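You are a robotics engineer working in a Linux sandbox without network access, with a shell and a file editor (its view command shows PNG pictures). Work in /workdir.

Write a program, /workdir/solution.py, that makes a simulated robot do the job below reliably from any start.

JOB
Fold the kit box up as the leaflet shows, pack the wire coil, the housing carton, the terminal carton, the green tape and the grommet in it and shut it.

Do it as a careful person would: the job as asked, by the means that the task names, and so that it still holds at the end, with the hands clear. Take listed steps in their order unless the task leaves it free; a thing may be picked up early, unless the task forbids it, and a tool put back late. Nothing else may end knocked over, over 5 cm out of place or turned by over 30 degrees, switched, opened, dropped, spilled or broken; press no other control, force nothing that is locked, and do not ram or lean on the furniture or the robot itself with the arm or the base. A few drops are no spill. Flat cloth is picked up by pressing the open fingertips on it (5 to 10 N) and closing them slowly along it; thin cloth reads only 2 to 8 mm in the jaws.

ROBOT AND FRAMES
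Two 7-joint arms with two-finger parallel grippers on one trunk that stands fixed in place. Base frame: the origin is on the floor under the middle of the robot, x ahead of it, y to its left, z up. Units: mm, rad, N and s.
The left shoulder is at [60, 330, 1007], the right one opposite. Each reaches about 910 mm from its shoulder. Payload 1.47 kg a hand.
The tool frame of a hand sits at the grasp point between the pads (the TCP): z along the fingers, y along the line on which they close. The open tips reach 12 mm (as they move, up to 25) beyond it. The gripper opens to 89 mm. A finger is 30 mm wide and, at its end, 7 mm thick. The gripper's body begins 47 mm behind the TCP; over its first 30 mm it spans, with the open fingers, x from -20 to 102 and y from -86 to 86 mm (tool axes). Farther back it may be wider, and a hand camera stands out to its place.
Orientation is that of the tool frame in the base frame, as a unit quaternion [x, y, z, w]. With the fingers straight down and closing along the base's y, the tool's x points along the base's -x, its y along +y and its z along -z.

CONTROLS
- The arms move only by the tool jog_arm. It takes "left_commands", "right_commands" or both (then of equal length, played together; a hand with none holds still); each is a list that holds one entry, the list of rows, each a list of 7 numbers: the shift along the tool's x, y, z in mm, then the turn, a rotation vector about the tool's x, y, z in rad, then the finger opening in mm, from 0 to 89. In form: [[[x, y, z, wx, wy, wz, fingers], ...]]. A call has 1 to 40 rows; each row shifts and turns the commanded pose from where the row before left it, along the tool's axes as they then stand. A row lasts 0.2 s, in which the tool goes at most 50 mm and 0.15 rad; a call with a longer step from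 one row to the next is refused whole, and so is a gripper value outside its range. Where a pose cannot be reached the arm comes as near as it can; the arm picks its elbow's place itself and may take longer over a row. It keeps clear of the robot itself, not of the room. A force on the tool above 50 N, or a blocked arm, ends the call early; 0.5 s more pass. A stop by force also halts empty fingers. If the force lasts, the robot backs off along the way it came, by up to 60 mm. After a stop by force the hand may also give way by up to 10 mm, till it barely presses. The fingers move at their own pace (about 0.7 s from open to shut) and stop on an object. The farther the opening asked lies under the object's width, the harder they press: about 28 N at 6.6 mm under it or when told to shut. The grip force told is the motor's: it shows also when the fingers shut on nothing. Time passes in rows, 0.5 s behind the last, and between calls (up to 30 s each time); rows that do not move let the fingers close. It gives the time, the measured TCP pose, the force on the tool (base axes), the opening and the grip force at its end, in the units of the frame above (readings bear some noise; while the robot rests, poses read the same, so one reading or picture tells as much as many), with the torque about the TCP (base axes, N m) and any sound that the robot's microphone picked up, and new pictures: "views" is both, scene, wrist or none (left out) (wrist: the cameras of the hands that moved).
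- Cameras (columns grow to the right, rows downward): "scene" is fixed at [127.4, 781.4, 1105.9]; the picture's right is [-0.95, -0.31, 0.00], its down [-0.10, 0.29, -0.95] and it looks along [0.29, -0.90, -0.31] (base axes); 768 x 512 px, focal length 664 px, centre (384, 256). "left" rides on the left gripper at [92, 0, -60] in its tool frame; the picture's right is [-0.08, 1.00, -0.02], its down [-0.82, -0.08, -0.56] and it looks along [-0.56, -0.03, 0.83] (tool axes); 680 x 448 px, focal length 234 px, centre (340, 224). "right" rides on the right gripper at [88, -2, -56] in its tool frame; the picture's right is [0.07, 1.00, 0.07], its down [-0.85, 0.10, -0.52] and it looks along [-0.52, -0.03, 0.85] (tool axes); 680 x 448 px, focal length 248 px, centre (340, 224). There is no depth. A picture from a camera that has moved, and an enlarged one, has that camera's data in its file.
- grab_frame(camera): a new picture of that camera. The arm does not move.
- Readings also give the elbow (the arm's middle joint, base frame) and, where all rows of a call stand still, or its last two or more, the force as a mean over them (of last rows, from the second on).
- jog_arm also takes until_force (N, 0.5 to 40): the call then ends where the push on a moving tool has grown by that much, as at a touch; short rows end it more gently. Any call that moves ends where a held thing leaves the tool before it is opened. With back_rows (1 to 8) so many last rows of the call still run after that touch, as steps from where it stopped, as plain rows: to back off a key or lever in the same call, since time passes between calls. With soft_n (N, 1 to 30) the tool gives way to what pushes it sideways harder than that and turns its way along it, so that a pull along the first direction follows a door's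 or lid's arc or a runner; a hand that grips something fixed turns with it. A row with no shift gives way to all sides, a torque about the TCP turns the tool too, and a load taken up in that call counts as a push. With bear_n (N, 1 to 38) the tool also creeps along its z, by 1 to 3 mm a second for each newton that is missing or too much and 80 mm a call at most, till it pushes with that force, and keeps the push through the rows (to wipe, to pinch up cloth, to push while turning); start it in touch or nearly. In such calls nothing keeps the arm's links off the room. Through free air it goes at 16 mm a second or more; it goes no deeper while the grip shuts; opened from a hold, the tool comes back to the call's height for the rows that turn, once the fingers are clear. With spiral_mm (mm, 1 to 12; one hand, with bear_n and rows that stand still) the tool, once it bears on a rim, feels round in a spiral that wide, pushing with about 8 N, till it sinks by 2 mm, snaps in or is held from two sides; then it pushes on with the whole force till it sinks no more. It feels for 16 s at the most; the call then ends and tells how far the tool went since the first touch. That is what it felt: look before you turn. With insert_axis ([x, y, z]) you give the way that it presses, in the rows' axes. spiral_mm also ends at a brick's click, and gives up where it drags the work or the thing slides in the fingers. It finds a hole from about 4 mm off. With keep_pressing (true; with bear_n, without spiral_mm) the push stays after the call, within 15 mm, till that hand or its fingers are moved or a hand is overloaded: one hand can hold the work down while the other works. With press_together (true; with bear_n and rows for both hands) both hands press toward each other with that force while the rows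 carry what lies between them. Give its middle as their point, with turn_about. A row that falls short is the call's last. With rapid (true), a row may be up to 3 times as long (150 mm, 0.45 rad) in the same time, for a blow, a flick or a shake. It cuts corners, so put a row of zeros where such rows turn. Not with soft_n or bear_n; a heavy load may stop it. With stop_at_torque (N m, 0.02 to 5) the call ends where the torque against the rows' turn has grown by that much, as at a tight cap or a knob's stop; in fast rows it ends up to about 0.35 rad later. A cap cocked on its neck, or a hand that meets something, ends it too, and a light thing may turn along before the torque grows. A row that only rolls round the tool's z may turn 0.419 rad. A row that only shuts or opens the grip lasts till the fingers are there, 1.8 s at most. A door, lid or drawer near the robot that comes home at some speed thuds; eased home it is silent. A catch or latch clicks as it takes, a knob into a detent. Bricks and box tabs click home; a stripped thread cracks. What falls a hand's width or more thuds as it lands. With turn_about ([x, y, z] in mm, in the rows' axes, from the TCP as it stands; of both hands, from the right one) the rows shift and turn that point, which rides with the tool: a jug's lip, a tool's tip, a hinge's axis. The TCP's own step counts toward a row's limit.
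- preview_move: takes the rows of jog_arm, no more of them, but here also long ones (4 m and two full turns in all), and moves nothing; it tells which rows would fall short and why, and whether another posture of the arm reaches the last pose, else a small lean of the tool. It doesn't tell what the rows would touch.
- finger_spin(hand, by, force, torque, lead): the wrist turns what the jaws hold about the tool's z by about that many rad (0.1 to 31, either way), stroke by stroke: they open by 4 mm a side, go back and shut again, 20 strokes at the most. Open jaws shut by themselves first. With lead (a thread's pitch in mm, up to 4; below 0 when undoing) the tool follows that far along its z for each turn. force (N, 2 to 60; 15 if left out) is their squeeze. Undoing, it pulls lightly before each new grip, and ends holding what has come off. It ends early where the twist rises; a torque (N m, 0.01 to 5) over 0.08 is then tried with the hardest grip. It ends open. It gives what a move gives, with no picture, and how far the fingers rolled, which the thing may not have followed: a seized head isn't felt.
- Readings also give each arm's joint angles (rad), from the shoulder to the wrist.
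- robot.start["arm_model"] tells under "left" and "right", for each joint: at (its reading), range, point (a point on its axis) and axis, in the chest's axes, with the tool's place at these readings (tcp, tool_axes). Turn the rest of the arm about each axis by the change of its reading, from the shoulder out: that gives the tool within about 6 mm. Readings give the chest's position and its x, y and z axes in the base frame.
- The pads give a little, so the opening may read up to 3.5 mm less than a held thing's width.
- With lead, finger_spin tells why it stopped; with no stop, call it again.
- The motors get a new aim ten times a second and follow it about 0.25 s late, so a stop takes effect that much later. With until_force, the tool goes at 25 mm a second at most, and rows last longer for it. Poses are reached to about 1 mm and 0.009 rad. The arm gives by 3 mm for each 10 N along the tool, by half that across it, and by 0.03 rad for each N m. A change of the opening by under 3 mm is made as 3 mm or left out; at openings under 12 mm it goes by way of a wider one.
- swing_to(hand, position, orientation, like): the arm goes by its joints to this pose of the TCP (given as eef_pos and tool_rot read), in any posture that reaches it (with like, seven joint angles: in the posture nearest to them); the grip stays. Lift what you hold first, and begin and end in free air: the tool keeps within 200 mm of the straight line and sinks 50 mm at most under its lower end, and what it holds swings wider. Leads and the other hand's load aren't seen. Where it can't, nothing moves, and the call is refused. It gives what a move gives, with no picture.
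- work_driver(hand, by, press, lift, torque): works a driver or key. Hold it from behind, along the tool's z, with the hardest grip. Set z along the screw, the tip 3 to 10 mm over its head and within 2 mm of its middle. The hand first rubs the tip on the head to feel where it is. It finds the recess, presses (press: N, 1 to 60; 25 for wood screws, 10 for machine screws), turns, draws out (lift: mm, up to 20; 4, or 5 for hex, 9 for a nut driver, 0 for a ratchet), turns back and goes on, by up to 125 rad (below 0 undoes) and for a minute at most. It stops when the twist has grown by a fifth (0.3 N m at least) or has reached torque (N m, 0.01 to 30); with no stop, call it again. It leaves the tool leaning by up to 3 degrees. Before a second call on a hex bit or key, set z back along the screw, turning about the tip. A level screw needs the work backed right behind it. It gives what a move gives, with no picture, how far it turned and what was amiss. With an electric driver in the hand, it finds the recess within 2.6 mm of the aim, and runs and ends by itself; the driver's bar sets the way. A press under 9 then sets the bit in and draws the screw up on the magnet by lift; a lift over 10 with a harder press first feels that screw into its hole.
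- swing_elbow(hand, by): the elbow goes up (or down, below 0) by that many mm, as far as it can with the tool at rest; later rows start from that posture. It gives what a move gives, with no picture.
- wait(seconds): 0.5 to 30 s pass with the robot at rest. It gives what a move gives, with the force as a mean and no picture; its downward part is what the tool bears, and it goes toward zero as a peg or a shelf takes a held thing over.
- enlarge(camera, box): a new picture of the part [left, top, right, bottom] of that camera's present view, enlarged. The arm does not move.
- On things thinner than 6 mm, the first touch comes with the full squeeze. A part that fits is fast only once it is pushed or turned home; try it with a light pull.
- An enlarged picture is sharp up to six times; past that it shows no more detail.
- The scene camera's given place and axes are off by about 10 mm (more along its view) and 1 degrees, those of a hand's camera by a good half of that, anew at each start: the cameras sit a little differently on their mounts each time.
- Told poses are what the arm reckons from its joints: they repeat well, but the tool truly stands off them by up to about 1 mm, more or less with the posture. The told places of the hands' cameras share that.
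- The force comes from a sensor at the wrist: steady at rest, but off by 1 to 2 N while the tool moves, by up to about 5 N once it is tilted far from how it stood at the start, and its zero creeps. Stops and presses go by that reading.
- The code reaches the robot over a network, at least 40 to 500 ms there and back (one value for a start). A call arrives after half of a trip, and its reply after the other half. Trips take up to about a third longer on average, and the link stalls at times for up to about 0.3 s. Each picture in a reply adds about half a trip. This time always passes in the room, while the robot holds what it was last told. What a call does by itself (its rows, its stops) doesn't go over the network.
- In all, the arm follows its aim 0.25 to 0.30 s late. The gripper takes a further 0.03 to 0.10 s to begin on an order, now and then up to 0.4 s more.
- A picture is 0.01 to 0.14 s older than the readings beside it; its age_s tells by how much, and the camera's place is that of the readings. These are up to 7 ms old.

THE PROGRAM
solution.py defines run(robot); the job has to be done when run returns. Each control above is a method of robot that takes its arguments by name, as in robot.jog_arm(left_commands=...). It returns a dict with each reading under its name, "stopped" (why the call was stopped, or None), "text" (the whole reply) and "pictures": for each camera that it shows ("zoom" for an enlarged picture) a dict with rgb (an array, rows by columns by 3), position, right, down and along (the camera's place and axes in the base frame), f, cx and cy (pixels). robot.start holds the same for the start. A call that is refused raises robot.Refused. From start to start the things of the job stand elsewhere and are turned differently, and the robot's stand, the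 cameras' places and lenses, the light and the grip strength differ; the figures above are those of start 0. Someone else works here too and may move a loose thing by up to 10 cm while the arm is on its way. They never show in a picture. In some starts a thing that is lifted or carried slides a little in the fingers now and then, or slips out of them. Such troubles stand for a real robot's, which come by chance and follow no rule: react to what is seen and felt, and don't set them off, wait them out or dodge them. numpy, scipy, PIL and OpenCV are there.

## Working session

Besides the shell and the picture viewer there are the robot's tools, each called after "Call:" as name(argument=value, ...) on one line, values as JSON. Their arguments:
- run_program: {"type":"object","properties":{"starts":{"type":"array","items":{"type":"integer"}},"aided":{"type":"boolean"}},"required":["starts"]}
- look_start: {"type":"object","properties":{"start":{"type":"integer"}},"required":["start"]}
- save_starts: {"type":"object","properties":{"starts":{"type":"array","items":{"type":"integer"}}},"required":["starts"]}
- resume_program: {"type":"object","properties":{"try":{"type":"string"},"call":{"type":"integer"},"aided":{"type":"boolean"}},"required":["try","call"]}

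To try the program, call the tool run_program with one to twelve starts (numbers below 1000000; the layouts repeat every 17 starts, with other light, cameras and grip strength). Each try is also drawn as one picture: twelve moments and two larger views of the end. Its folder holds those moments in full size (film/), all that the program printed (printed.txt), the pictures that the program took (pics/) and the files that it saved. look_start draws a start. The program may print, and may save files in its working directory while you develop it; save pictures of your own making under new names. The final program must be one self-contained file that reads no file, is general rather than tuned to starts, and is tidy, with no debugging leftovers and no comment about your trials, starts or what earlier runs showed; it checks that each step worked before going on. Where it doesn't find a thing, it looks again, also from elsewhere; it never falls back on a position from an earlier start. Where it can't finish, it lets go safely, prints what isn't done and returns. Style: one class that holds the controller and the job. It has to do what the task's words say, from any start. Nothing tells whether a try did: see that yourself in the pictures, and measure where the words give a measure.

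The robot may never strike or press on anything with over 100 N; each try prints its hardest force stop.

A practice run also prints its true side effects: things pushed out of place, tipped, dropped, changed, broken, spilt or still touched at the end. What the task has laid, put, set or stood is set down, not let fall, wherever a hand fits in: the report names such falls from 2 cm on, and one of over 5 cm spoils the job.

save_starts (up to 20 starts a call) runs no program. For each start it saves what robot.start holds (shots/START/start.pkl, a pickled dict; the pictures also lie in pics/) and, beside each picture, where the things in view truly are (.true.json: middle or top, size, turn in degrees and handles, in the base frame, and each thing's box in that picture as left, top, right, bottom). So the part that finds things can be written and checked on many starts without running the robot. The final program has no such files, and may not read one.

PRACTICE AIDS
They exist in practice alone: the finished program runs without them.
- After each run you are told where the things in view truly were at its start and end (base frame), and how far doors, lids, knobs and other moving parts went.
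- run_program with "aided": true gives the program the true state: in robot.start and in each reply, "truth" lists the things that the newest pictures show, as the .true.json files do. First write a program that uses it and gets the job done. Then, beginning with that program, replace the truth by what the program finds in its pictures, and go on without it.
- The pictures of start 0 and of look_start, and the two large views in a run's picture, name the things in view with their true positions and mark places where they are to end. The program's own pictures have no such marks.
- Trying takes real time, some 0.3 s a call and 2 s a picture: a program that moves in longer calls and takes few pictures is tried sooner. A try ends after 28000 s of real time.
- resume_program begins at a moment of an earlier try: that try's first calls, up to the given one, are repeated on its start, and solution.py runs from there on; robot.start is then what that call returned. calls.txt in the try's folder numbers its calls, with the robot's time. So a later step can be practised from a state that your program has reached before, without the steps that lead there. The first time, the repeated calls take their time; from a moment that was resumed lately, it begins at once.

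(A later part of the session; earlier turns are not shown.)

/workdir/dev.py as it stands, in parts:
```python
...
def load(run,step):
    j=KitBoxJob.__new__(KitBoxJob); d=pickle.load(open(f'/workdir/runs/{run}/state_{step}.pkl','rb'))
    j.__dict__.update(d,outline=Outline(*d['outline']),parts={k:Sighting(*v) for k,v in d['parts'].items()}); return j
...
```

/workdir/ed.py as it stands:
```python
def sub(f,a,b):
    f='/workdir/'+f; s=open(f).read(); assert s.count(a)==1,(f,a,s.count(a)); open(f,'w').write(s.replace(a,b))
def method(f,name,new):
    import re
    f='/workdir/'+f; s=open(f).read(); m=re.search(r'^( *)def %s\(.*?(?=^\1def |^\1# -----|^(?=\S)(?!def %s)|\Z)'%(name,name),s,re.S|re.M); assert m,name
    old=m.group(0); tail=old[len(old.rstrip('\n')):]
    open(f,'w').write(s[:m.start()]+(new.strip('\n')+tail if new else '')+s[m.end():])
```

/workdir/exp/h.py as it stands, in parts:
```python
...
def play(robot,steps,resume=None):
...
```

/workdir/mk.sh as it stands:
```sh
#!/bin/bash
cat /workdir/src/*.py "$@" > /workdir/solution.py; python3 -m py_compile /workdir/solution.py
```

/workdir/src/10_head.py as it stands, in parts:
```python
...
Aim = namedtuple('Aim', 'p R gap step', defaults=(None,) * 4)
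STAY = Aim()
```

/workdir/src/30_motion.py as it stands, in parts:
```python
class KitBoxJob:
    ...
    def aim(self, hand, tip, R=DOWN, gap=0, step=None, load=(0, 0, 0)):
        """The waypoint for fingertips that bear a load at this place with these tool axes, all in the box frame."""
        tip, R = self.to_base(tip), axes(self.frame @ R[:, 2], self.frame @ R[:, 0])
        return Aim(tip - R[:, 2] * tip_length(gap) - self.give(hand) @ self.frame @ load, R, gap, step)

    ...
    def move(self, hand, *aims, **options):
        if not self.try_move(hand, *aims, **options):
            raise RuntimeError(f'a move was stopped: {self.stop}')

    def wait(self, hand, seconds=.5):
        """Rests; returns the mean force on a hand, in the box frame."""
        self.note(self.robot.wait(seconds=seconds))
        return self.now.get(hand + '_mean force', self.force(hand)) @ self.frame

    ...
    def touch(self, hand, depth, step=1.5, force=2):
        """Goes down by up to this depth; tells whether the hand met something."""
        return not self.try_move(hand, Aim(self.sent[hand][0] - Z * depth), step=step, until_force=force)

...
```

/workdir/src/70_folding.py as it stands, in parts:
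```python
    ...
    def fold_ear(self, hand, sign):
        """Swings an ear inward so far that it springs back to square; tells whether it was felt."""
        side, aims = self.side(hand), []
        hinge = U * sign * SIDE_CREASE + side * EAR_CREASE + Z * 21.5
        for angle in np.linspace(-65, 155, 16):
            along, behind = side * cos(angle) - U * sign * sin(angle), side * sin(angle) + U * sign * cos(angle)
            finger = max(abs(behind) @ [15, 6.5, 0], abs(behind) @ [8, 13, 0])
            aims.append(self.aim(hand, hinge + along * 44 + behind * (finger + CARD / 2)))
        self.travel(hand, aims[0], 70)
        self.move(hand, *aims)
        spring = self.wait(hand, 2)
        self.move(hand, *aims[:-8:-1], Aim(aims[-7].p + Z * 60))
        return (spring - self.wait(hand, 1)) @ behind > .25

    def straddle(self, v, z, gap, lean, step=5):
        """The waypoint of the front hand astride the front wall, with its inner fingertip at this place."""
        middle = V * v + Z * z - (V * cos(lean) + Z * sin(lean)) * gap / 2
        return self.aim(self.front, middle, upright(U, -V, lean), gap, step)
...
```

```bash
cd /workdir && cat exp/rs.py exp/w.py; cat > e1.py <<'E'
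from ed import *
sub('src/70_folding.py','''springs back to square; tells whether it was felt."""
        side, aims''','''springs back to square; tells whether its top edge is felt there."""
        side, aims''')
sub('src/70_folding.py','''        spring = self.wait(hand, 2)
        self.move(hand, *aims[:-8:-1], Aim(aims[-7].p + Z * 60))
        return (spring - self.wait(hand, 1)) @ behind > .25
''','''        self.wait(hand, 2)
        over = self.aim(hand, hinge - U * sign * 31 + Z * 36)
        self.move(hand, *aims[:-8:-1], Aim(aims[-7].p + Z * 45), STAY, Aim(over.p + Z * 9), over)
        felt = self.touch(hand, 15)
        self.move(hand, Aim(over.p + Z * 20))
        return felt
''')
E
PYTHONPATH=/workdir python3 e1.py; cat src/80_packing.py src/50_handling.py
```

```text
def run(robot):
    j=play(robot,['pack'],resume='/workdir/runs/071_start96/state_fold_lid.pkl')
def stray(j,hand):
    return level(j.bearing(hand, j.tcp(hand) - j.tool(hand)[:, 2] * WRIST_BEHIND) + 90 * SIDE[hand])@ (j.now[hand + '_elbow'] - j.shoulder(hand))
def n2(j,r):
    _note(j,r); show(j,'%s y%.0f s%.0f'%(j.joints(j.rear),j.now[j.rear+'_elbow'][1],stray(j,j.rear)),j.rear)
KitBoxJob.note=n2
def wings(j):
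    j.fold_wing(-1,33); j.fold_wing(1,33)
import glob
def run(robot):
    for f in glob.glob('/workdir/runs/07[18]*/state_fold_back.pkl'):
        if abs(pickle.load(open(f,'rb'))['now']['time_s']-robot.start['time_s'])<.06: play(robot,[wings],resume=f); break

    # ------------------------------------------------------------------ packing and shutting

    def slot(self, name):
        """A part's place in the box and its heading there, in the base frame."""
        u, v, angle = PARTS[name].slot
        return self.to_base([u, v, 0]), heading(self.frame @ level(angle))

    def misplaced(self, name):
        """About how far the outline of a part lies from its place in the box; endless if it is outside."""
        seen, (middle, angle) = self.parts[name], self.slot(name)
        if not self.by_box(seen.middle, -12):
            return np.inf
        return np.linalg.norm(seen.middle - middle) + ('carton' in name) * abs(wrap(seen.angle - angle, 180)) / 2

    def pack_part(self, hand, name):
        """Carries a part to its place in the box, or to a free spot if it cannot be taken as it has to go in.

        Tells whether it was set down in the box.
        """
        grip, (middle, angle) = self.best_grip(hand, name, self.parts[name]), self.slot(name)
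        if name != 'wire coil':
            angle = self.bearing(hand, middle) + wrap(angle - self.bearing(hand, middle), 180)
        if not grip.fits:
            self.set_aside(hand, name, self.origin, self.frame)
        elif self.transfer(hand, name, grip, middle, angle - heading(grip.R[:, 0])):
            return True
        self.measure(hand)
        return False

    def pack(self):
        """Packs the parts in turn until each has been set down and seen in its place; retries allow more slack."""
        slack, laid, checked = dict.fromkeys(PARTS, 3), dict.fromkeys(PARTS, False), set()
        for _ in range(45):
            due = [name for name in PARTS if name not in checked or self.misplaced(name) > slack[name] + 8]
            if not due:
                return
            name = due[0]
            hand, view = self.inspect(name)
            if self.by_box(self.parts[name].middle):
                self.locate(hand, view)
                self.note_parts([view], [name])
            if self.misplaced(name) < slack[name] - (0 if laid[name] else 8):
                checked.add(name)
            else:
                checked.discard(name)
                slack[name] *= 1.7
                laid[name] = self.pack_part(hand, name)
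        raise RuntimeError('the parts did not all get into the box')

    def under_lid(self, angle, v):
        """The waypoint of a finger outside this point of the lid, which is in line with the back wall at this angle."""
        return self.aim(self.rear, lid_point(angle, 0, v, -12), SLANTED)

    def on_lid(self, angle):
        """The waypoint of a finger on the lid once that has turned by this angle on the upright back wall."""
        return self.aim(self.rear, V * BACK_CREASE + Z * RIM + turn(U, angle) @ [0, 12, 120], SLANTED)

    def tuck_flap(self):
        """Swings the lid over, while a finger holds the front wall and rocks on it to bend the flap in.

        Tells whether the flap went in; if not, the lid is let up again.
        """
        hand = self.rear
        self.measure(self.front)
        self.travel(self.front, self.aim(self.front, [0, -99, RIM + 4], upright(-V, -V, 30)), 90)
        self.press(self.front, -Z * 15)
        self.travel(hand, self.aim(hand, [0, 365, 9], SCOOP), 190)
        scoop = [self.aim(hand, [0, v, z], SCOOP, step=13) for v, z in ((316, 9), (316, 9), (315, 50), (301, 90))]
        rise = [self.under_lid(*place) for place in ((45, 307), (60, 275), (75, 240), (92, 215))]
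        self.move(hand, STAY, *scoop, *rise, step=20)
        self.wait(hand, 8)
        self.move(hand, *map(self.on_lid, (2, 10, 20, 30)))
        tucked = self.try_move(hand, *map(self.on_lid, range(35, 71, 5)), until_force=12)
        if tucked:
            self.press(self.front, -Z * 15, self.aim(self.front, self.tip(self.front), upright(-V, -V, 12)))
            tucked = self.try_move(hand, *map(self.on_lid, (74, 78, 82)), until_force=12)
        if not tucked:
            self.move(hand, Aim(self.tcp(hand) + Z * 30), *map(self.on_lid, (30, 15, 0)), *rise[::-1], step=20)
        self.release(self.front)
        self.move(self.front, Aim(self.tcp(self.front) - self.frame[:, 1] * 60))
        return tucked

    def shut_lid(self):
        """Tucks the flap in and presses the lid home; tells whether it was felt there and does not rise again."""
        hand = self.rear
        if not self.tuck_flap():
            return False
        home = not self.try_move(hand, self.on_lid(88), self.on_lid(100), until_force=9)
        self.move(hand, self.on_lid(90))
        self.park(self.front)
        self.wait(hand, 6)
        self.move(hand, *map(self.on_lid, (75, 60)))
        free = self.wait(hand, 5)
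        clear = self.try_move(hand, *map(self.on_lid, (75, 85)), until_force=5) and (self.wait(hand, 1) - free)[2] < 1.2
        self.move(hand, Aim(self.tcp(hand) + Z * 190))
        return home and clear

    def shut(self):
        insist('the lid did not shut', self.shut_lid)

    # ------------------------------------------------------------------ the job

    def let_go(self):
        """Sets down what a hand still carries, opens the fingers and takes the hands clear."""
        for hand in HANDS:
            with contextlib.suppress(RuntimeError, self.robot.Refused):
                self.release(hand)
                self.sync(hand)
                if self.holds(hand) and self.width(hand) > 13:
                    self.touch(hand, self.tip(hand)[2], step=5, force=3)
                self.move(hand, Aim(gap=self.width(hand) + 20), STAY)
        for hand in HANDS:
            with contextlib.suppress(RuntimeError, self.robot.Refused):
                self.park(hand)

    def run(self):
        steps = {'finding the things': self.survey, 'laying the blank out': self.lay_out,
                 'folding the sides': self.fold_sides, 'folding the front': self.fold_front,
                 'folding the back': self.fold_back, 'folding the wings and the flap': self.fold_lid,
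                 'packing the parts': self.pack, 'shutting the box': self.shut}
        for number, step in enumerate(steps.values()):
            try:
                step()
            except Exception as trouble:
                print(f'Stopped, because {trouble}. Not done: {", ".join(list(steps)[number:])}.')
                break
        self.let_go()


def run(robot):
    KitBoxJob(robot).run()

    # ------------------------------------------------------------------ handling the parts

    def part_distance(self, points, but=None):
        """The level distance of base frame points from the nearest part."""
        distance = np.full(points.shape[:-1], np.inf)
        for name, seen in self.parts.items():
            if name != but:
                local = (points - seen.middle) @ turn(Z, seen.angle)
                length, width = np.divide(seen.size, 2)
                distance = np.minimum(distance, slab_distance(local, length, -width, width) if 'carton' in name
                                      else np.linalg.norm(local[..., :2], axis=-1) - length)
        return distance

    def grips(self, hand, name, seen, folded=True):
        """The ways to take a part that lies as seen, beside the folded or flat box. The coil is taken by its wall.

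        Only an upright grip, across a carton, fits into the box; the others serve to bring a part into the open.
        """
        grips, bearing = [], self.bearing(hand, seen.middle)
        oblong = seen.size[0] > 1.25 * seen.size[1] or 'carton' in name
        for skew, play, lean in itertools.product(range(0, 360, 90 if oblong else 15), (20, 10), (0, 20, -20)):
            angle, lengthwise = seen.angle + skew, oblong and skew % 180 > 0
            size = seen.size[0 if lengthwise else 1]
            width, curve = (size * .22, 12) if name == 'wire coil' else (size, 0)
            spot = seen.middle + level(angle + 90) * np.linalg.det(self.frame) * (size - width) / 2
            R = self.eased(hand, spot + Z * 70, upright(level(angle), level(angle), lean))[1]
            gap = min(OPEN, width + curve + play)
            fingers = spot + np.array([(x, side * (gap / 2 + y), 0) for x in (-15, 0, 15) for y in (0, 13)
                                       for side in (1, -1)]) @ R.T
            body = spot + np.array([(x, side * y, z) for x, y, z in HAND_CORNERS for side in (1, -1)]) @ R.T
            low, high = self.part_distance(fingers, name).min(), look_up(self.room, body).min()
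            if folded:
                high = min(high, 4 * slab_distance(self.to_box(body), 90, 240, 335).min().clip(-5))
                for fence in (WALLS, LID):
                    own_side = np.sign(slab_distance(self.to_box(seen.middle), *fence))
                    low = min(low, np.min(own_side * slab_distance(self.to_box(fingers), *fence)) - 3)
            room = min(low - 2, high / 8, gap - width - 6, 140 - abs(wrap(angle - bearing)))
            fits = not lengthwise and -R[2, 2] > cos(4)
            worth = min(room, 8) + play / 5 + 3 * fits - abs(wrap(angle - bearing)) / 90 - abs(lean) / 20
            grips.append(Grip(worth - 60 * abs(R[2, 1]), room, fits, spot, R, gap, width, 8 + 1.5 * curve))
        return grips

    def best_grip(self, hand, name, seen):
        return max(self.grips(hand, name, seen), key=lambda grip: grip.worth + 5 * (grip.fits and grip.room > 4))

    def inspect(self, name):
        """Looks at a part from right above it, and at its neighbours; returns the hand that looked and its view."""
        for attempt in range(5):
            expected = self.parts[name].middle
            hand = self.nearer(expected)
            self.park(OTHER[hand])
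            view = self.classify(self.look_down(hand, expected, 280 + 25 * attempt))
            self.note_parts([view], doubt=1, shift=120)
            missed = self.note_parts([view], [name])
            if missed:
                self.seek(name)
            if np.linalg.norm(self.parts[name].middle - expected) < 20 and (attempt or not missed):
                self.park(OTHER[hand])
                return hand, view
        raise RuntimeError(f'the {name} does not keep still')

    def by_box(self, point, margin=0):
        """Tells whether a place lies within this distance of the folded box's inside."""
        return self.folded and slab_distance(self.to_box(point), *WALLS) < margin

    def footing(self, point):
        """The top of the table or of the card at this place."""
        return np.array([*point[:2], self.origin[2] + CARD * (flat_distance(self.to_box(point)) < 0)])

    def headroom(self, start, end):
        """The height that clears everything between two places."""
        way = self.to_box(np.linspace(start, end, 30))
        if not self.folded:
            return 45
        return np.max(np.interp(way[:, 1], [60, 230], [RIM + 14, 110]) * (slab_distance(way, 90, -95, 315) < 70),
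                      initial=45)

    def take(self, hand, name, grip):
        """Closes the hand on a part; returns the TCP's place from the part's foot, or None at a miss."""
        foot = self.footing(self.parts[name].middle)
        clearance = PARTS[name].grip_height + 15 * abs(grip.R[2, 0]) + grip.width / 2 * abs(grip.R[2, 1])
        tcp = np.array([*grip.spot[:2], foot[2] + clearance]) - grip.R[:, 2] * tip_length(grip.width)
        boxed = self.by_box(foot, 40)
        above = 75 if boxed else 36
        self.travel(hand, Aim(tcp + Z * above, grip.R, grip.gap), self.headroom(self.tcp(hand), tcp) + 40)
        if self.touch(hand, above, step=5, force=4):
            self.move(hand, Aim(self.tcp(hand) + Z * 1.5))
            if self.tcp(hand)[2] > tcp[2] + (36 if boxed else 8):
                return None
        for squeeze in PARTS[name].squeezes:
            self.move(hand, Aim(gap=max(0, grip.width - squeeze)), STAY)
            if self.holds(hand, 11):
                break
        taken = self.holds(hand) and .6 * grip.width < self.width(hand) < grip.width + 10
        return self.sent[hand][0] - foot if taken else None

    def holds(self, hand, force=5):
        return self.now[hand + '_grip_force'] > force and self.width(hand) > 4

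    def set_down(self, hand, tcp, R):
        """Carries what the hand holds to a pose and lowers it; tells whether it came to stand there."""
        self.sync(hand)
        start = self.tcp(hand)
        floor = [-np.inf, -np.inf, tcp[2] + self.headroom(start, tcp)]
        self.move(hand, Aim(np.maximum(start, floor)), Aim(np.maximum(tcp, floor), R), step=30)
        for shift in (0, 6, -6, 12, -12):
            self.move(hand, Aim(tcp + R[:, 0] * shift + Z * 62, R))
            if not self.holds(hand):
                return False
            if not self.touch(hand, 56, step=5, force=3):
                self.touch(hand, self.tip(hand)[2] + 2, force=2.5)
            if self.tcp(hand)[2] < tcp[2] + 12:
                return self.holds(hand)
            self.move(hand, Aim(self.tcp(hand) + Z * 8))
        return False

    def transfer(self, hand, name, grip, middle, angle):
        """Takes a part and sets its middle down at this place, turned by this angle; tells whether that worked."""
        seen, change = self.parts[name], turn(Z, angle)
        held = self.take(hand, name, grip)
        done = held is not None and self.set_down(hand, self.footing(middle) + change @ held, change @ grip.R)
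        if done:
            self.parts[name] = seen._replace(middle=middle, angle=seen.angle + angle)
        elif held is not None and self.holds(hand):
            self.set_down(hand, self.footing(seen.middle) + held, grip.R)
        self.sync(hand)
        self.move(hand, Aim(gap=self.width(hand) + grip.play), STAY)
        self.move(hand, Aim(self.tcp(hand) + Z * 65), step=20)
        return done
```

```bash
cd /workdir && cat > exp/rs.py <<'E'
def run(robot):
    j=play(robot,['fold_front','fold_back'],resume='/workdir/runs/083_start81/state_fold_sides.pkl')
E
./mk.sh exp/h.py exp/rs.py; awk 'length>120' src/*.py
```

```text
(no output)
```

Call:
resume_program(try="083_start81", call=110, aided=true)

```text
start 81: the program ran to its end; ended at 401 s after 68 calls; force stops 0; side effects: kit box front is still touched; kit box inner is still touched; picture: runs/084_start81/film.png
truly, at the start (base frame, mm): kit box middle [619.0, 151.0, 746.0], turned 174.0 degrees; wire coil middle [726.0, -273.0, 753.0]; kit box inside top [619.0, 150.0, 747.0], turned 174.0 degrees; housing carton middle [430.0, 286.0, 759.0], turned -70.0 degrees; terminal carton middle [598.0, 488.0, 757.0], turned -14.0 degrees; green tape middle [662.0, -431.0, 753.0], turned 104.0 degrees; grommet middle [540.0, -267.0, 758.0], turned -113.0 degrees; kit box right side middle [503.0, 164.0, 746.0], turned to 0.0 degrees (shut 90.0, open 0.0); kit box right front ear middle [516.0, 286.0, 746.0], turned to -0.0 degrees (shut 90.0, open 0.0); kit box right back ear middle [490.0, 43.0, 746.0], turned to 0.0 degrees (shut 90.0, open 0.0); kit box right lid wing middle [487.0, -79.0, 746.0], turned to 0.0 degrees (shut 90.0, open 0.0); kit box lid flap middle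 [582.0, -198.0, 746.0], turned to 0.0 degrees (shut 90.0, open 0.0); kit box front wall middle [632.0, 273.0, 746.0], turned to -0.0 degrees (shut 90.0, open 0.0); kit box lid middle [594.0, -87.0, 746.0], turned to 0.0 degrees (shut 90.0, open 0.0); kit box wall top middle [635.0, 302.0, 746.0], turned to -0.0 degrees (shut 90.0, open 0.0); kit box back wall middle [607.0, 30.0, 746.0], turned to -0.0 degrees (shut 90.0, open 0.0)
truly, at the end (base frame, mm): kit box middle [506.0, 110.0, 746.0], turned 179.0 degrees; kit box inside top [506.0, 108.0, 748.0], turned 179.0 degrees; housing carton middle [445.0, 414.0, 759.0], turned -70.0 degrees; terminal carton middle [598.0, 488.0, 757.0], turned -14.0 degrees; grommet middle [538.0, -335.0, 758.0], turned -114.0 degrees; kit box front wall middle [508.0, 207.0, 772.0], turned to 89.6 degrees (shut 90.0, open 0.0); kit box inner wall middle [508.0, 200.0, 772.0], turned to 88.9 degrees (shut 90.0, open 0.0); kit box wall top middle [508.0, 203.0, 797.0], turned to 91.7 degrees (shut 90.0, open 0.0); kit box left front ear middle [571.0, 202.0, 772.0], turned to 89.6 degrees (shut 90.0, open 0.0); kit box lid flap middle [499.0, -198.0, 888.0], turned to 0.3 degrees (shut 90.0, open 0.0); kit box left side middle [598.0, 108.0, 772.0], turned to 89.4 degrees (shut 90.0, open 0.0); kit box right side middle [415.0, 112.0, 771.0], turned to 90.3 degrees (shut 90.0, open 0.0); kit box lid middle [501.0, -105.0, 826.0], turned to -0.8 degrees (shut 90.0, open 0.0); kit box left back ear middle [567.0, 14.0, 772.0], turned to 86.8 degrees (shut 90.0, open 0.0); kit box right back ear middle [441.0, 17.0, 771.0], turned to 87.4 degrees (shut 90.0, open 0.0); kit box back wall middle [504.0, -8.0, 760.0], turned to 34.6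 degrees (shut 90.0, open 0.0)
truly, parts that move: kit box right side turns from 90 (shut) to 0 (open) degrees: 0 at the start, 0 to 149.8 on the way, 90.3 at the end; kit box right front ear turns from 90 (shut) to 0 (open) degrees: -0 at the start, -41.4 to 153.5 on the way, 89.6 at the end; kit box right back ear turns from 90 (shut) to 0 (open) degrees: 0 at the start, -41.3 to 155.2 on the way, 87.4 at the end; kit box right lid wing turns from 90 (shut) to 0 (open) degrees: 0 at the start, 0 to 0 on the way, 0 at the end; kit box lid flap turns from 90 (shut) to 0 (open) degrees: 0 at the start, -1.7 to 0.3 on the way, 0.3 at the end; kit box front wall turns from 90 (shut) to 0 (open) degrees: -0 at the start, -0 to 90.5 on the way, 89.6 at the end; kit box lid turns from 90 (shut) to 0 (open) degrees: 0 at the start, -1.7 to 11.2 on the way, -0.8 at the end; kit box wall top turns from 90 (shut) to 0 (open) degrees: -0 at the start, -0 to 97.3 on the way, 91.7 at the end
fold_front:151 fold_back:178 elbow -375@172
```

```bash
cd /workdir && grep -E "fold_ear|!" runs/084_start81/log.txt | cut -c1-170
```

```text
   ! short 111 the right arm fell short by 19 mm 
120 t258     fold_ear l (57.3 -60.0 21.9) F(-0.7 -1.0 -0.1) w0.0/23 lfe 153 LS 83 
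122 t264     fold_ear l (60.7 -92.8 57.6) F(-0.2 -0.3 0.0) w0.0/23 lfe 86 
123 t266     fold_ear l (60.7 -92.5 54.6) F(-0.3 -0.4 -0.1) w0.0/23  
124 t268     fold_ear l (61.1 -94.1 76.2) F(-0.3 -0.7 -0.2) w0.0/23  
126 t274     fold_ear l (-56.7 -59.7 22.0) F(0.1 -0.6 0.4) w0.0/23 rfe 154 RS 86 
128 t280     fold_ear l (-60.2 -92.9 58.2) F(-0.4 -0.3 -0.3) w0.0/23 rfe 86 
129 t282     fold_ear l (-60.1 -93.1 52.9) F(-0.1 -0.3 -0.2) w0.0/23  
130 t283     fold_ear l (-60.3 -92.9 78.2) F(-0.4 -0.4 0.2) w0.0/23  
   ! 138 stopped in row 3 (left hand): the held thing left the tool; the commanded pose is now the measured one None
   ! 150 None click, click
   ! short 151 the left arm fell short by 18 mm 
   ! short 152 the right arm fell short by 21 mm 
160 t349     fold_ear r (58.3 61.5 20.7) F(-0.7 0.1 -0.3) w0.0/22 lbe 154 box 0.4 -0.6 0.2
162 t354     fold_ear r (62.7 92.8 57.5) F(-0.2 -0.1 -0.5) w0.0/23 lbe 87 
163 t356     fold_ear r (62.6 93.2 50.6) F(-0.3 0.0 0.2) w0.0/22  
164 t358     fold_ear r (60.4 93.1 77.1) F(-0.3 0.0 -0.3) w0.0/22  
167 t365     fold_ear r (-56.5 60.0 21.6) F(0.1 0.3 -0.4) w0.0/23 rbe 155 
169 t370     fold_ear r (-60.7 92.8 57.2) F(-0.3 -0.1 -0.3) w0.0/23 rbe 87 
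170 t372     fold_ear r (-60.6 92.6 50.0) F(-0.2 0.1 0.2) w0.0/23  
171 t373     fold_ear r (-60.3 93.3 77.5) F(-0.1 -0.5 -0.4) w0.0/23  
```

```bash
cd /workdir && grep -nE "^ *(122|123|124|129|163|170)\b" runs/084_start81/calls.txt | cut -c1-400; grep -h -A0 "catch_edge" runs/083_start*/log.txt | awk '{print $5,$6,$7,$8,$9,$10}' | head -24
```

```text
122:122 264.2 s jog_arm
123:123 265.8 s jog_arm
124:124 267.5 s jog_arm
129:129 282.1 s jog_arm
163:163 356.4 s jog_arm
170:170 372.5 s jog_arm
(-140.9 29.7 9.0) F(0.2 0.1 -0.2)
(-140.7 29.5 3.5) F(0.1 -0.3 0.5)
(-158.0 28.6 0.2) F(-8.9 -0.8 0.2)
     
(140.1 30.8 8.7) F(-0.0 0.1 -0.1)
(139.7 30.1 3.3) F(0.2 -0.2 0.3)
(159.3 30.4 0.5) F(10.4 -0.4 4.7)
     
(1.1 -201.0 9.0) F(0.2 -0.2 -0.2)
(0.9 -200.4 3.7) F(-0.3 -0.4 0.5)
(0.8 -219.8 0.3) F(0.0 -7.1 1.7)
     
(-140.4 30.2 8.9) F(0.0 0.5 0.0)
(-140.9 29.6 3.9) F(-0.1 0.1 -0.1)
(-157.9 28.5 1.1) F(-9.9 -0.4 1.8)
     
(140.3 29.4 8.8) F(-0.2 0.2 -0.4)
(140.4 29.2 4.1) F(-0.2 -0.4 -0.2)
(159.0 30.3 0.8) F(10.2 -0.0 4.2)
     
(1.5 -200.5 8.6) F(-0.2 -0.1 0.0)
(0.7 -200.4 4.1) F(-0.3 -0.2 -0.1)
(0.7 -219.6 1.3) F(-0.3 -8.9 2.6)
     
```

```bash
cd /workdir && cat > e1.py <<'E'
from ed import *
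sub('src/70_folding.py','''Z * 36)
        self.move(hand, *aims[:-8:-1], Aim(aims[-7].p + Z * 45), STAY, Aim(over.p + Z * 9), over)
        felt = self.touch(hand, 15)
        self.move(hand, Aim(over.p + Z * 20))
''','''Z * 40)
        self.move(hand, *aims[:-8:-1], Aim(aims[-7].p + Z * 50), STAY, Aim(over.p + Z * 10), over)
        felt = self.touch(hand, 20)
        self.move(hand, Aim(over.p + Z * 15))
''')
E
PYTHONPATH=/workdir python3 e1.py; for d in runs/071_* runs/078_* runs/083_*; do echo -n "$d: "; grep -E "wait .* [LR]S 1[0-9][0-9]|fold_side .* [LR]S 1[45][0-9]" $d/log.txt | grep -oE "[LR]S 1[0-9]+" | tr '\n' ' '; python3 - <<E
import pickle
try:
    T=pickle.load(open('$d/state_fold_lid.pkl','rb'))['T']
    print('| rest',T['kit box left side']['now'],T['kit box right side']['now'],'wings',T['kit box left lid wing']['now'],T['kit box right lid wing']['now'])
except Exception as e: print(e)
E
done
```

```text
runs/071_start73: LS 148 RS 147 RS 151 | rest 90.2 90.4 wings 88.1 88.1
runs/071_start75: LS 146 RS 147 RS 152 | rest 89.3 90.3 wings 87.8 88.7
runs/071_start76: LS 146 RS 146 RS 148 | rest 89.5 89.6 wings 88.1 87.8
runs/071_start77: LS 148 RS 146 | rest 89.9 89.9 wings 88.1 88.1
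runs/071_start78: LS 147 LS 149 RS 146 RS 149 | rest 90.2 90.1 wings 88.6 88.2
runs/071_start79: LS 148 RS 146 RS 150 | rest 90.5 90.7 wings 87.9 88.2
runs/071_start81: RS 147 LS 146 LS 148 | rest 89.5 89.9 wings 88.2 88.2
runs/071_start82: LS 148 LS 150 RS 146 RS 150 | rest 90.7 90.4 wings 88.0 88.0
runs/071_start90: LS 148 LS 151 RS 146 RS 150 | rest 90.0 89.9 wings 85.7 88.3
runs/071_start91: LS 147 RS 146 RS 148 | rest 89.8 89.8 wings 88.2 88.0
runs/071_start96: LS 148 RS 146 | rest 90.4 90.3 wings 86.7 88.2
runs/071_start98: RS 148 LS 145 | rest 89.6 89.7 wings 88.2 87.9
runs/078_start1000: LS 148 LS 150 RS 146 RS 149 | rest 90.5 90.5 wings 88.3 88.1
runs/078_start1001: LS 147 RS 146 RS 150 | rest 89.9 90.0 wings 88.3 88.2
runs/078_start38: LS 148 RS 146 RS 148 | rest 90.4 90.1 wings 88.3 87.8
runs/078_start46: LS 148 RS 146 RS 149 | rest 89.7 89.8 wings 88.0 88.3
runs/078_start56: LS 148 LS 150 RS 146 RS 148 | rest 90.4 89.8 wings 88.2 87.7
runs/078_start64: RS 148 LS 146 LS 148 [Errno 2] No such file or directory: 'runs/078_start64/state_fold_lid.pkl'
runs/078_start75: LS 146 RS 146 RS 148 | rest 89.5 89.6 wings 88.1 88.4
runs/078_start96: LS 148 RS 146 RS 149 | rest 90.0 90.0 wings 87.7 88.3
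runs/083_start114: LS 148 RS 146 RS 149 | rest 90.3 90.1 wings 88.2 88.0
runs/083_start115: RS 148 RS 151 LS 146 LS 149 | rest 90.4 91.0 wings 88.2 87.8
runs/083_start132: RS 148 RS 149 LS 146 LS 148 | rest 89.5 90.5 wings 88.2 87.8
runs/083_start149: RS 149 RS 150 LS 145 | rest 89.3 90.4 wings 88.5 87.7
runs/083_start46: LS 148 RS 146 RS 148 | rest 90.0 90.0 wings 87.4 88.0
runs/083_start64: RS 148 LS 146 LS 148 | rest 89.9 90.3 wings 88.4 87.9
runs/083_start81: RS 148 RS 150 LS 146 LS 148 [Errno 2] No such file or directory: 'runs/083_start81/state_fold_lid.pkl'
runs/083_start96: LS 148 RS 147 RS 150 | rest 90.2 90.2 wings 87.8 88.3
```

```bash
cd /workdir && ./mk.sh && awk 'length>120' solution.py; python3 -m pyflakes solution.py 2>&1 | head; python3 -c "import solution" && cp -r src old/src_085
```

```text
python3.13: No module named pyflakes
```

Call:
run_program(starts=[1012,1013,1014,1015,1016,1017,1018,1019,1020,1021,1022,1023])

```text
start 1012: the program ran to its end; ended at 764 s after 338 calls; force stops 0; side effects: none; picture: runs/085_start1012/film.png
truly, at the start (base frame, mm): kit box middle [565.0, -165.0, 732.0], turned 10.0 degrees; wire coil middle [582.0, -501.0, 739.0]; kit box inside top [565.0, -164.0, 733.0], turned 10.0 degrees; housing carton middle [472.0, 242.0, 746.0], turned -150.0 degrees; terminal carton middle [449.0, -457.0, 744.0], turned 106.0 degrees; green tape middle [357.0, 155.0, 740.0], turned -84.0 degrees; grommet middle [392.0, -245.0, 744.0], turned 4.0 degrees; kit box left lid wing middle [418.0, 56.0, 732.0], turned to 0.0 degrees (shut 90.0, open 0.0); kit box lid middle [524.0, 71.0, 732.0], turned to 0.0 degrees (shut 90.0, open 0.0); kit box left back ear middle [429.0, -65.0, 732.0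], turned to 0.0 degrees (shut 90.0, open 0.0); kit box back wall middle [544.0, -45.0, 732.0], turned to -0.0 degrees (shut 90.0, open 0.0); kit box lid flap middle [505.0, 181.0, 732.0], turned to 0.0 degrees (shut 90.0, open 0.0); kit box right lid wing middle [629.0, 92.0, 732.0], turned to 0.0 degrees (shut 90.0, open 0.0); kit box right back ear middle [659.0, -25.0, 732.0], turned to 0.0 degrees (shut 90.0, open 0.0); kit box left side middle [450.0, -185.0, 732.0], turned to 0.0 degrees (shut 90.0, open 0.0); kit box right side middle [680.0, -145.0, 732.0], turned to 0.0 degrees (shut 90.0, open 0.0)
truly, at the end (base frame, mm): kit box middle [485.0, -123.0, 732.0], turned 1.0 degrees; kit box inside top [485.0, -122.0, 733.0], turned 1.0 degrees; green tape middle [447.0, -113.0, 743.0], turned 160.0 degrees; kit box wall top middle [487.0, -217.0, 783.0], turned to 89.8 degrees (shut 90.0, open 0.0); kit box front wall middle [487.0, -220.0, 758.0], turned to 89.4 degrees (shut 90.0, open 0.0); kit box inner wall middle [487.0, -213.0, 758.0], turned to 89.4 degrees (shut 90.0, open 0.0); kit box lid flap middle [487.0, -210.0, 755.0], turned to 88.5 degrees (shut 90.0, open 0.0); kit box lid middle [485.0, -119.0, 780.0], turned to 91.7 degrees (shut 90.0, open 0.0); kit box left lid wing middle [397.0, -123.0, 760.0], turned to 88.1 degrees (shut 90.0, open 0.0); kit box left side middle [393.0, -126.0, 758.0], turned to 90.2 degrees (shut 90.0, open 0.0); kit box right lid wing middle [572.0, -119.0, 760.0], turned to 88.2 degrees (shut 90.0, open 0.0); kit box right side middle [576.0, -121.0, 758.0], turned to 89.4 degrees (shut 90.0, open 0.0)
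truly, parts that move: kit box left lid wing turns from 90 (shut) to 0 (open) degrees: 0 at the start, -0.2 to 147.9 on the way, 88.1 at the end; kit box lid turns from 90 (shut) to 0 (open) degrees: 0 at the start, -1.6 to 91.7 on the way, 91.7 at the end; kit box left back ear turns from 90 (shut) to 0 (open) degrees: 0 at the start, -43.3 to 156 on the way, 89.8 at the end; kit box back wall turns from 90 (shut) to 0 (open) degrees: -0 at the start, -0 to 90.3 on the way, 90.3 at the end; kit box lid flap turns from 90 (shut) to 0 (open) degrees: 0 at the start, -33 to 131.4 on the way, 88.5 at the end; kit box right lid wing turns from 90 (shut) to 0 (open) degrees: 0 at the start, 0 to 148.3 on the way, 88.2 at the end; kit box right back ear turns from 90 (shut) to 0 (open) degrees: 0 at the start, -27.9 to 154.8 on the way, 89.8 at the end; kit box left side turns from 90 (shut) to 0 (open) degrees: 0 at the start, 0 to 150.4 on the way, 90.2 at the end

start 1013: the program ran to its end; ended at 754 s after 325 calls; force stops 0; side effects: none; picture: runs/085_start1013/film.png
truly, at the start (base frame, mm): kit box middle [640.0, -122.0, 733.0], turned 0.0 degrees; wire coil middle [808.0, -368.0, 740.0]; kit box inside top [640.0, -121.0, 735.0], turned 0.0 degrees; housing carton middle [557.0, -382.0, 748.0], turned 53.0 degrees; terminal carton middle [754.0, 329.0, 745.0], turned 173.0 degrees; green tape middle [532.0, 347.0, 741.0], turned 8.0 degrees; grommet middle [662.0, -473.0, 746.0], turned -11.0 degrees; kit box left lid wing middle [532.0, 120.0, 733.0], turned to 0.0 degrees (shut 90.0, open 0.0); kit box lid middle [639.0, 117.0, 733.0], turned to 0.0 degrees (shut 90.0, open 0.0); kit box lid flap middle [638.0, 229.0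, 733.0], turned to 0.0 degrees (shut 90.0, open 0.0); kit box left back ear middle [522.0, -1.0, 733.0], turned to 0.0 degrees (shut 90.0, open 0.0); kit box left front ear middle [524.0, -246.0, 733.0], turned to -0.0 degrees (shut 90.0, open 0.0); kit box back wall middle [639.0, 0.0, 733.0], turned to -0.0 degrees (shut 90.0, open 0.0); kit box right lid wing middle [746.0, 121.0, 733.0], turned to 0.0 degrees (shut 90.0, open 0.0); kit box left side middle [523.0, -123.0, 733.0], turned to 0.0 degrees (shut 90.0, open 0.0); kit box inner wall middle [641.0, -302.0, 733.0], turned to 0.0 degrees (shut 90.0, open 0.0)
truly, at the end (base frame, mm): kit box middle [554.0, 94.0, 733.0], turned 11.0 degrees; wire coil middle [596.0, 66.0, 743.0]; kit box inside top [554.0, 95.0, 735.0], turned 11.0 degrees; housing carton middle [588.0, 147.0, 751.0], turned 101.0 degrees; terminal carton middle [519.0, 36.0, 748.0], turned -169.0 degrees; green tape middle [514.0, 97.0, 744.0], turned -68.0 degrees; grommet middle [519.0, 152.0, 749.0], turned 109.0 degrees; kit box back wall middle [536.0, 190.0, 759.0], turned to 87.6 degrees (shut 90.0, open 0.0); kit box left back ear middle [475.0, 174.0, 759.0], turned to 89.4 degrees (shut 90.0, open 0.0); kit box right back ear middle [599.0, 197.0, 759.0], turned to 89.5 degrees (shut 90.0, open 0.0); kit box lid middle [553.0, 101.0, 785.0], turned to 92.2 degrees (shut 90.0, open 0.0); kit box left lid wing middle [467.0, 81.0, 765.0], turned to 88.1 degrees (shut 90.0, open 0.0); kit box left side middle [464.0, 77.0, 759.0], turned to 89.5 degrees (shut 90.0, open 0.0); kit box right lid wing middle [640.0, 113.0, 765.0], turned to 88.1 degrees (shut 90.0, open 0.0); kit box right side middle [644.0, 111.0, 759.0], turned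 to 90.3 degrees (shut 90.0, open 0.0)
truly, parts that move: kit box left lid wing turns from 90 (shut) to 0 (open) degrees: 0 at the start, 0 to 148.1 on the way, 88.1 at the end; kit box lid turns from 90 (shut) to 0 (open) degrees: 0 at the start, -1.7 to 92.2 on the way, 92.2 at the end; kit box lid flap turns from 90 (shut) to 0 (open) degrees: 0 at the start, -31.3 to 131.8 on the way, 87.5 at the end; kit box left back ear turns from 90 (shut) to 0 (open) degrees: 0 at the start, -33.8 to 156.9 on the way, 89.4 at the end; kit box left front ear turns from 90 (shut) to 0 (open) degrees: -0 at the start, -33.9 to 152.4 on the way, 89.6 at the end; kit box back wall turns from 90 (shut) to 0 (open) degrees: -0 at the start, -0 to 87.6 on the way, 87.6 at the end; kit box right lid wing turns from 90 (shut) to 0 (open) degrees: 0 at the start, 0 to 147.7 on the way, 88.1 at the end; kit box left side turns from 90 (shut) to 0 (open) degrees: 0 at the start, 0 to 148.1 on the way, 89.5 at the end

start 1014: the program ran to its end; ended at 707 s after 305 calls; force stops 0; side effects: none; picture: runs/085_start1014/film.png
truly, at the start (base frame, mm): kit box middle [457.0, -83.0, 739.0], turned -10.0 degrees; wire coil middle [693.0, -482.0, 745.0]; kit box inside top [458.0, -81.0, 740.0], turned -10.0 degrees; housing carton middle [404.0, -389.0, 751.0], turned -161.0 degrees; terminal carton middle [503.0, -369.0, 750.0], turned 25.0 degrees; green tape middle [423.0, 374.0, 747.0], turned -114.0 degrees; grommet middle [379.0, 298.0, 750.0], turned -173.0 degrees; kit box back wall middle [479.0, 37.0, 739.0], turned to -0.0 degrees (shut 90.0, open 0.0); kit box lid middle [500.0, 152.0, 739.0], turned to 0.0 degrees (shut 90.0, open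 0.0); kit box inner wall middle [425.0, -260.0, 739.0], turned to 0.0 degrees (shut 90.0, open 0.0); kit box wall top middle [430.0, -232.0, 739.0], turned to -0.0 degrees (shut 90.0, open 0.0); kit box front wall middle [435.0, -203.0, 739.0], turned to -0.0 degrees (shut 90.0, open 0.0); kit box right back ear middle [594.0, 16.0, 739.0], turned to 0.0 degrees (shut 90.0, open 0.0); kit box right lid wing middle [606.0, 136.0, 739.0], turned to 0.0 degrees (shut 90.0, open 0.0); kit box right front ear middle [551.0, -225.0, 739.0], turned to -0.0 degrees (shut 90.0, open 0.0); kit box left lid wing middle [396.0, 175.0, 739.0], turned to 0.0 degrees (shut 90.0, open 0.0)
truly, at the end (base frame, mm): kit box middle [438.0, -70.0, 739.0], turned -11.0 degrees; kit box inside top [438.0, -68.0, 740.0], turned -11.0 degrees; grommet middle [428.0, 1.0, 753.0], turned 92.0 degrees; spray bottle middle [399.0, -587.0, 872.0], turned -38.0 degrees; kit box wall top middle [420.0, -161.0, 790.0], turned to 90.6 degrees (shut 90.0, open 0.0); kit box front wall middle [420.0, -165.0, 765.0], turned to 89.4 degrees (shut 90.0, open 0.0); kit box lid flap middle [422.0, -154.0, 762.0], turned to 87.7 degrees (shut 90.0, open 0.0); box leaflet middle [772.0, -196.0, 870.0], turned -91.0 degrees; kit box right side middle [528.0, -87.0, 765.0], turned to 90.5 degrees (shut 90.0, open 0.0); kit box right lid wing middle [525.0, -84.0, 766.0], turned to 88.1 degrees (shut 90.0, open 0.0); kit box lid middle [439.0, -64.0, 787.0], turned to 92.4 degrees (shut 90.0, open 0.0)
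truly, parts that move: kit box back wall turns from 90 (shut) to 0 (open) degrees: -0 at the start, -0 to 89.7 on the way, 89.7 at the end; kit box lid turns from 90 (shut) to 0 (open) degrees: 0 at the start, -2 to 92.4 on the way, 92.4 at the end; kit box inner wall turns from 90 (shut) to 0 (open) degrees: 0 at the start, 0 to 108.5 on the way, 88.6 at the end; kit box wall top turns from 90 (shut) to 0 (open) degrees: -0 at the start, -0 to 97.7 on the way, 90.6 at the end; kit box front wall turns from 90 (shut) to 0 (open) degrees: -0 at the start, -0 to 90.5 on the way, 89.4 at the end; kit box right back ear turns from 90 (shut) to 0 (open) degrees: 0 at the start, -38.6 to 155 on the way, 89.6 at the end; kit box right lid wing turns from 90 (shut) to 0 (open) degrees: 0 at the start, 0 to 147.6 on the way, 88.1 at the end; kit box right front ear turns from 90 (shut) to 0 (open) degrees: -0 at the start, -38.7 to 151.7 on the way, 89.6 at the end

start 1015: the program ran to its end; ended at 1006 s after 458 calls; force stops 0; side effects: none; picture: runs/085_start1015/film.png
truly, at the start (base frame, mm): kit box middle [536.0, -253.0, 737.0], turned 13.0 degrees; wire coil middle [345.0, -465.0, 745.0]; kit box inside top [536.0, -252.0, 739.0], turned 13.0 degrees; housing carton middle [602.0, 209.0, 750.0], turned -44.0 degrees; terminal carton middle [444.0, -530.0, 749.0], turned -37.0 degrees; green tape middle [588.0, -518.0, 745.0], turned 155.0 degrees; grommet middle [760.0, 51.0, 749.0], turned -28.0 degrees; kit box lid middle [483.0, -20.0, 737.0], turned to 0.0 degrees (shut 90.0, open 0.0); kit box lid flap middle [458.0, 90.0, 737.0], turned to 0.0 degrees (shut 90.0, open 0.0); kit box left lid wing middle [377.0, -41.0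, 737.0], turned to 0.0 degrees (shut 90.0, open 0.0); kit box left front ear middle [449.0, -399.0, 737.0], turned to -0.0 degrees (shut 90.0, open 0.0); kit box right lid wing middle [586.0, 7.0, 737.0], turned to 0.0 degrees (shut 90.0, open 0.0); kit box back wall middle [509.0, -134.0, 737.0], turned to -0.0 degrees (shut 90.0, open 0.0); kit box inner wall middle [576.0, -428.0, 737.0], turned to 0.0 degrees (shut 90.0, open 0.0); kit box left back ear middle [395.0, -161.0, 737.0], turned to 0.0 degrees (shut 90.0, open 0.0); kit box wall top middle [570.0, -401.0, 737.0], turned to -0.0 degrees (shut 90.0, open 0.0)
truly, at the end (base frame, mm): kit box middle [473.0, -128.0, 737.0], turned -2.0 degrees; wire coil middle [507.0, -163.0, 748.0]; kit box inside top [473.0, -126.0, 739.0], turned -2.0 degrees; housing carton middle [518.0, -83.0, 753.0], turned -92.0 degrees; terminal carton middle [427.0, -163.0, 752.0], turned -4.0 degrees; green tape middle [436.0, -116.0, 748.0], turned -127.0 degrees; grommet middle [453.0, -64.0, 752.0], turned -98.0 degrees; kit box wall top middle [470.0, -222.0, 789.0], turned to 88.1 degrees (shut 90.0, open 0.0); kit box front wall middle [470.0, -225.0, 763.0], turned to 89.4 degrees (shut 90.0, open 0.0); kit box lid flap middle [470.0, -213.0, 767.0], turned to 87.2 degrees (shut 90.0, open 0.0); kit box inner wall middle [470.0, -218.0, 764.0], turned to 91.1 degrees (shut 90.0, open 0.0); kit box lid middle [473.0, -121.0, 788.0], turned to 92.4 degrees (shut 90.0, open 0.0); kit box right lid wing middle [560.0, -127.0, 768.0], turned to 88.2 degrees (shut 90.0, open 0.0); kit box right side middle [564.0, -131.0, 763.0], turned to 89.4 degrees (shut 90.0, open 0.0); kit box left lid wing middle [385.0, -122.0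, 768.0], turned to 88.1 degrees (shut 90.0, open 0.0); spray bottle middle [808.0, 314.0, 871.0], turned -46.0 degrees
truly, parts that move: kit box lid turns from 90 (shut) to 0 (open) degrees: 0 at the start, -1.7 to 92.4 on the way, 92.4 at the end; kit box lid flap turns from 90 (shut) to 0 (open) degrees: 0 at the start, -32.2 to 131.9 on the way, 87.2 at the end; kit box left lid wing turns from 90 (shut) to 0 (open) degrees: 0 at the start, 0 to 148.1 on the way, 88.1 at the end; kit box left front ear turns from 90 (shut) to 0 (open) degrees: -0 at the start, -39.5 to 151.8 on the way, 89.6 at the end; kit box right lid wing turns from 90 (shut) to 0 (open) degrees: 0 at the start, -0.1 to 148.2 on the way, 88.2 at the end; kit box back wall turns from 90 (shut) to 0 (open) degrees: -0 at the start, -0 to 87.7 on the way, 87.5 at the end; kit box inner wall turns from 90 (shut) to 0 (open) degrees: 0 at the start, 0 to 109.2 on the way, 91.1 at the end; kit box left back ear turns from 90 (shut) to 0 (open) degrees: 0 at the start, -39.4 to 153.8 on the way, 89.5 at the end

start 1016: the program ran to its end; ended at 756 s after 326 calls; force stops 0; side effects: none; picture: runs/085_start1016/film.png
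truly, at the start (base frame, mm): kit box middle [619.0, 151.0, 746.0], turned 174.0 degrees; wire coil middle [726.0, -273.0, 753.0]; kit box inside top [619.0, 150.0, 747.0], turned 174.0 degrees; housing carton middle [430.0, 286.0, 759.0], turned -70.0 degrees; terminal carton middle [598.0, 488.0, 757.0], turned -14.0 degrees; green tape middle [662.0, -431.0, 753.0], turned 104.0 degrees; grommet middle [540.0, -267.0, 758.0], turned -113.0 degrees; kit box right side middle [503.0, 164.0, 746.0], turned to 0.0 degrees (shut 90.0, open 0.0); kit box right lid wing middle [487.0, -79.0, 746.0], turned to 0.0 degrees (shut 90.0, open 0.0); kit box right front ear middle [516.0, 286.0, 746.0], turned to -0.0 degrees (shut 90.0, open 0.0); kit box lid flap middle [582.0, -198.0, 746.0], turned to 0.0 degrees (shut 90.0, open 0.0); kit box right back ear middle [490.0, 43.0, 746.0], turned to 0.0 degrees (shut 90.0, open 0.0); kit box lid middle [594.0, -87.0, 746.0], turned to 0.0 degrees (shut 90.0, open 0.0); kit box front wall middle [632.0, 273.0, 746.0], turned to -0.0 degrees (shut 90.0, open 0.0); kit box wall top middle [635.0, 302.0, 746.0], turned to -0.0 degrees (shut 90.0, open 0.0); kit box back wall middle [607.0, 30.0, 746.0], turned to -0.0 degrees (shut 90.0, open 0.0)
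truly, at the end (base frame, mm): kit box middle [510.0, 118.0, 746.0], turned 172.0 degrees; wire coil middle [552.0, 151.0, 756.0]; kit box inside top [510.0, 116.0, 747.0], turned 172.0 degrees; housing carton middle [547.0, 64.0, 762.0], turned -98.0 degrees; terminal carton middle [473.0, 171.0, 760.0], turned -8.0 degrees; green tape middle [470.0, 112.0, 756.0], turned -173.0 degrees; grommet middle [478.0, 56.0, 761.0], turned -26.0 degrees; kit box wall top middle [523.0, 210.0, 797.0], turned to 88.4 degrees (shut 90.0, open 0.0); kit box front wall middle [524.0, 214.0, 771.0], turned to 89.4 degrees (shut 90.0, open 0.0); kit box lid flap middle [522.0, 202.0, 775.0], turned to 87.2 degrees (shut 90.0, open 0.0); kit box inner wall middle [523.0, 206.0, 772.0], turned to 90.8 degrees (shut 90.0, open 0.0); kit box lid middle [509.0, 111.0, 797.0], turned to 92.5 degrees (shut 90.0, open 0.0); kit box right lid wing middle [423.0, 126.0, 776.0], turned to 88.0 degrees (shut 90.0, open 0.0); kit box right side middle [420.0, 130.0, 771.0], turned to 89.8 degrees (shut 90.0, open 0.0); spray bottle middle [796.0, -528.0, 879.0], turned -39.0 degrees; kit box left lid wing middle [597.0, 102.0, 776.0], turned to 88.3 degrees (shut 90.0, open 0.0)
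truly, parts that move: kit box right side turns from 90 (shut) to 0 (open) degrees: 0 at the start, 0 to 149.7 on the way, 89.8 at the end; kit box right lid wing turns from 90 (shut) to 0 (open) degrees: 0 at the start, 0 to 147.5 on the way, 88 at the end; kit box right front ear turns from 90 (shut) to 0 (open) degrees: -0 at the start, -40.8 to 151.3 on the way, 89.6 at the end; kit box lid flap turns from 90 (shut) to 0 (open) degrees: 0 at the start, -31.7 to 131.8 on the way, 87.2 at the end; kit box right back ear turns from 90 (shut) to 0 (open) degrees: 0 at the start, -40.7 to 153.8 on the way, 89.5 at the end; kit box lid turns from 90 (shut) to 0 (open) degrees: 0 at the start, -1.7 to 92.7 on the way, 92.5 at the end; kit box front wall turns from 90 (shut) to 0 (open) degrees: -0 at the start, -0 to 90.5 on the way, 89.4 at the end; kit box wall top turns from 90 (shut) to 0 (open) degrees: -0 at the start, -0 to 92.5 on the way, 88.4 at the end

start 1017: the program ran to its end; ended at 698 s after 314 calls; force stops 0; side effects: none; picture: runs/085_start1017/film.png
truly, at the start (base frame, mm): kit box middle [519.0, -129.0, 737.0], turned 11.0 degrees; wire coil middle [743.0, -302.0, 744.0]; kit box inside top [518.0, -128.0, 739.0], turned 11.0 degrees; housing carton middle [486.0, 390.0, 751.0], turned -69.0 degrees; terminal carton middle [545.0, -482.0, 749.0], turned -146.0 degrees; green tape middle [391.0, -397.0, 746.0], turned 91.0 degrees; grommet middle [602.0, 238.0, 749.0], turned 69.0 degrees; kit box lid middle [472.0, 105.0, 737.0], turned to 0.0 degrees (shut 90.0, open 0.0); kit box back wall middle [495.0, -9.0, 737.0], turned to -0.0 degrees (shut 90.0, open 0.0); kit box left lid wing middle [366.0, 88.0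, 737.0], turned to 0.0 degrees (shut 90.0, open 0.0); kit box left back ear middle [380.0, -33.0, 737.0], turned to 0.0 degrees (shut 90.0, open 0.0); kit box right lid wing middle [576.0, 130.0, 737.0], turned to 0.0 degrees (shut 90.0, open 0.0); kit box lid flap middle [450.0, 216.0, 737.0], turned to 0.0 degrees (shut 90.0, open 0.0); kit box inner wall middle [554.0, -305.0, 737.0], turned to 0.0 degrees (shut 90.0, open 0.0); kit box right back ear middle [610.0, 13.0, 737.0], turned to 0.0 degrees (shut 90.0, open 0.0); kit box wall top middle [548.0, -278.0, 737.0], turned to -0.0 degrees (shut 90.0, open 0.0)
truly, at the end (base frame, mm): kit box middle [496.0, -117.0, 737.0], turned 4.0 degrees; wire coil middle [534.0, -150.0, 747.0]; kit box inside top [496.0, -115.0, 739.0], turned 4.0 degrees; housing carton middle [536.0, -67.0, 754.0], turned -86.0 degrees; green tape middle [458.0, -110.0, 749.0], turned 174.0 degrees; grommet middle [470.0, -55.0, 752.0], turned -27.0 degrees; kit box wall top middle [503.0, -210.0, 788.0], turned to 90.1 degrees (shut 90.0, open 0.0); kit box front wall middle [503.0, -213.0, 763.0], turned to 89.4 degrees (shut 90.0, open 0.0); kit box inner wall middle [503.0, -206.0, 763.0], turned to 89.1 degrees (shut 90.0, open 0.0); kit box lid flap middle [502.0, -203.0, 760.0], turned to 87.8 degrees (shut 90.0, open 0.0); kit box lid middle [496.0, -111.0, 785.0], turned to 92.4 degrees (shut 90.0, open 0.0); kit box left side middle [405.0, -123.0, 763.0], turned to 90.2 degrees (shut 90.0, open 0.0); kit box right lid wing middle [584.0, -108.0, 765.0], turned to 88.1 degrees (shut 90.0, open 0.0); kit box right side middle [588.0, -110.0, 763.0], turned to 89.5 degrees (shut 90.0, open 0.0); spray bottle middle [870.0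, 409.0, 870.0], turned 138.0 degrees
truly, parts that move: kit box lid turns from 90 (shut) to 0 (open) degrees: 0 at the start, -1.8 to 92.4 on the way, 92.4 at the end; kit box back wall turns from 90 (shut) to 0 (open) degrees: -0 at the start, -0 to 89.7 on the way, 89.7 at the end; kit box left lid wing turns from 90 (shut) to 0 (open) degrees: 0 at the start, 0 to 148.3 on the way, 88.2 at the end; kit box left back ear turns from 90 (shut) to 0 (open) degrees: 0 at the start, -40.1 to 154.8 on the way, 89.6 at the end; kit box right lid wing turns from 90 (shut) to 0 (open) degrees: 0 at the start, -0.1 to 148 on the way, 88.1 at the end; kit box lid flap turns from 90 (shut) to 0 (open) degrees: 0 at the start, -31.9 to 132 on the way, 87.8 at the end; kit box inner wall turns from 90 (shut) to 0 (open) degrees: 0 at the start, 0 to 109.4 on the way, 89.1 at the end; kit box right back ear turns from 90 (shut) to 0 (open) degrees: 0 at the start, -32.1 to 156 on the way, 89.7 at the end

start 1018: the program ran to its end; ended at 681 s after 307 calls; force stops 0; side effects: none; picture: runs/085_start1018/film.png
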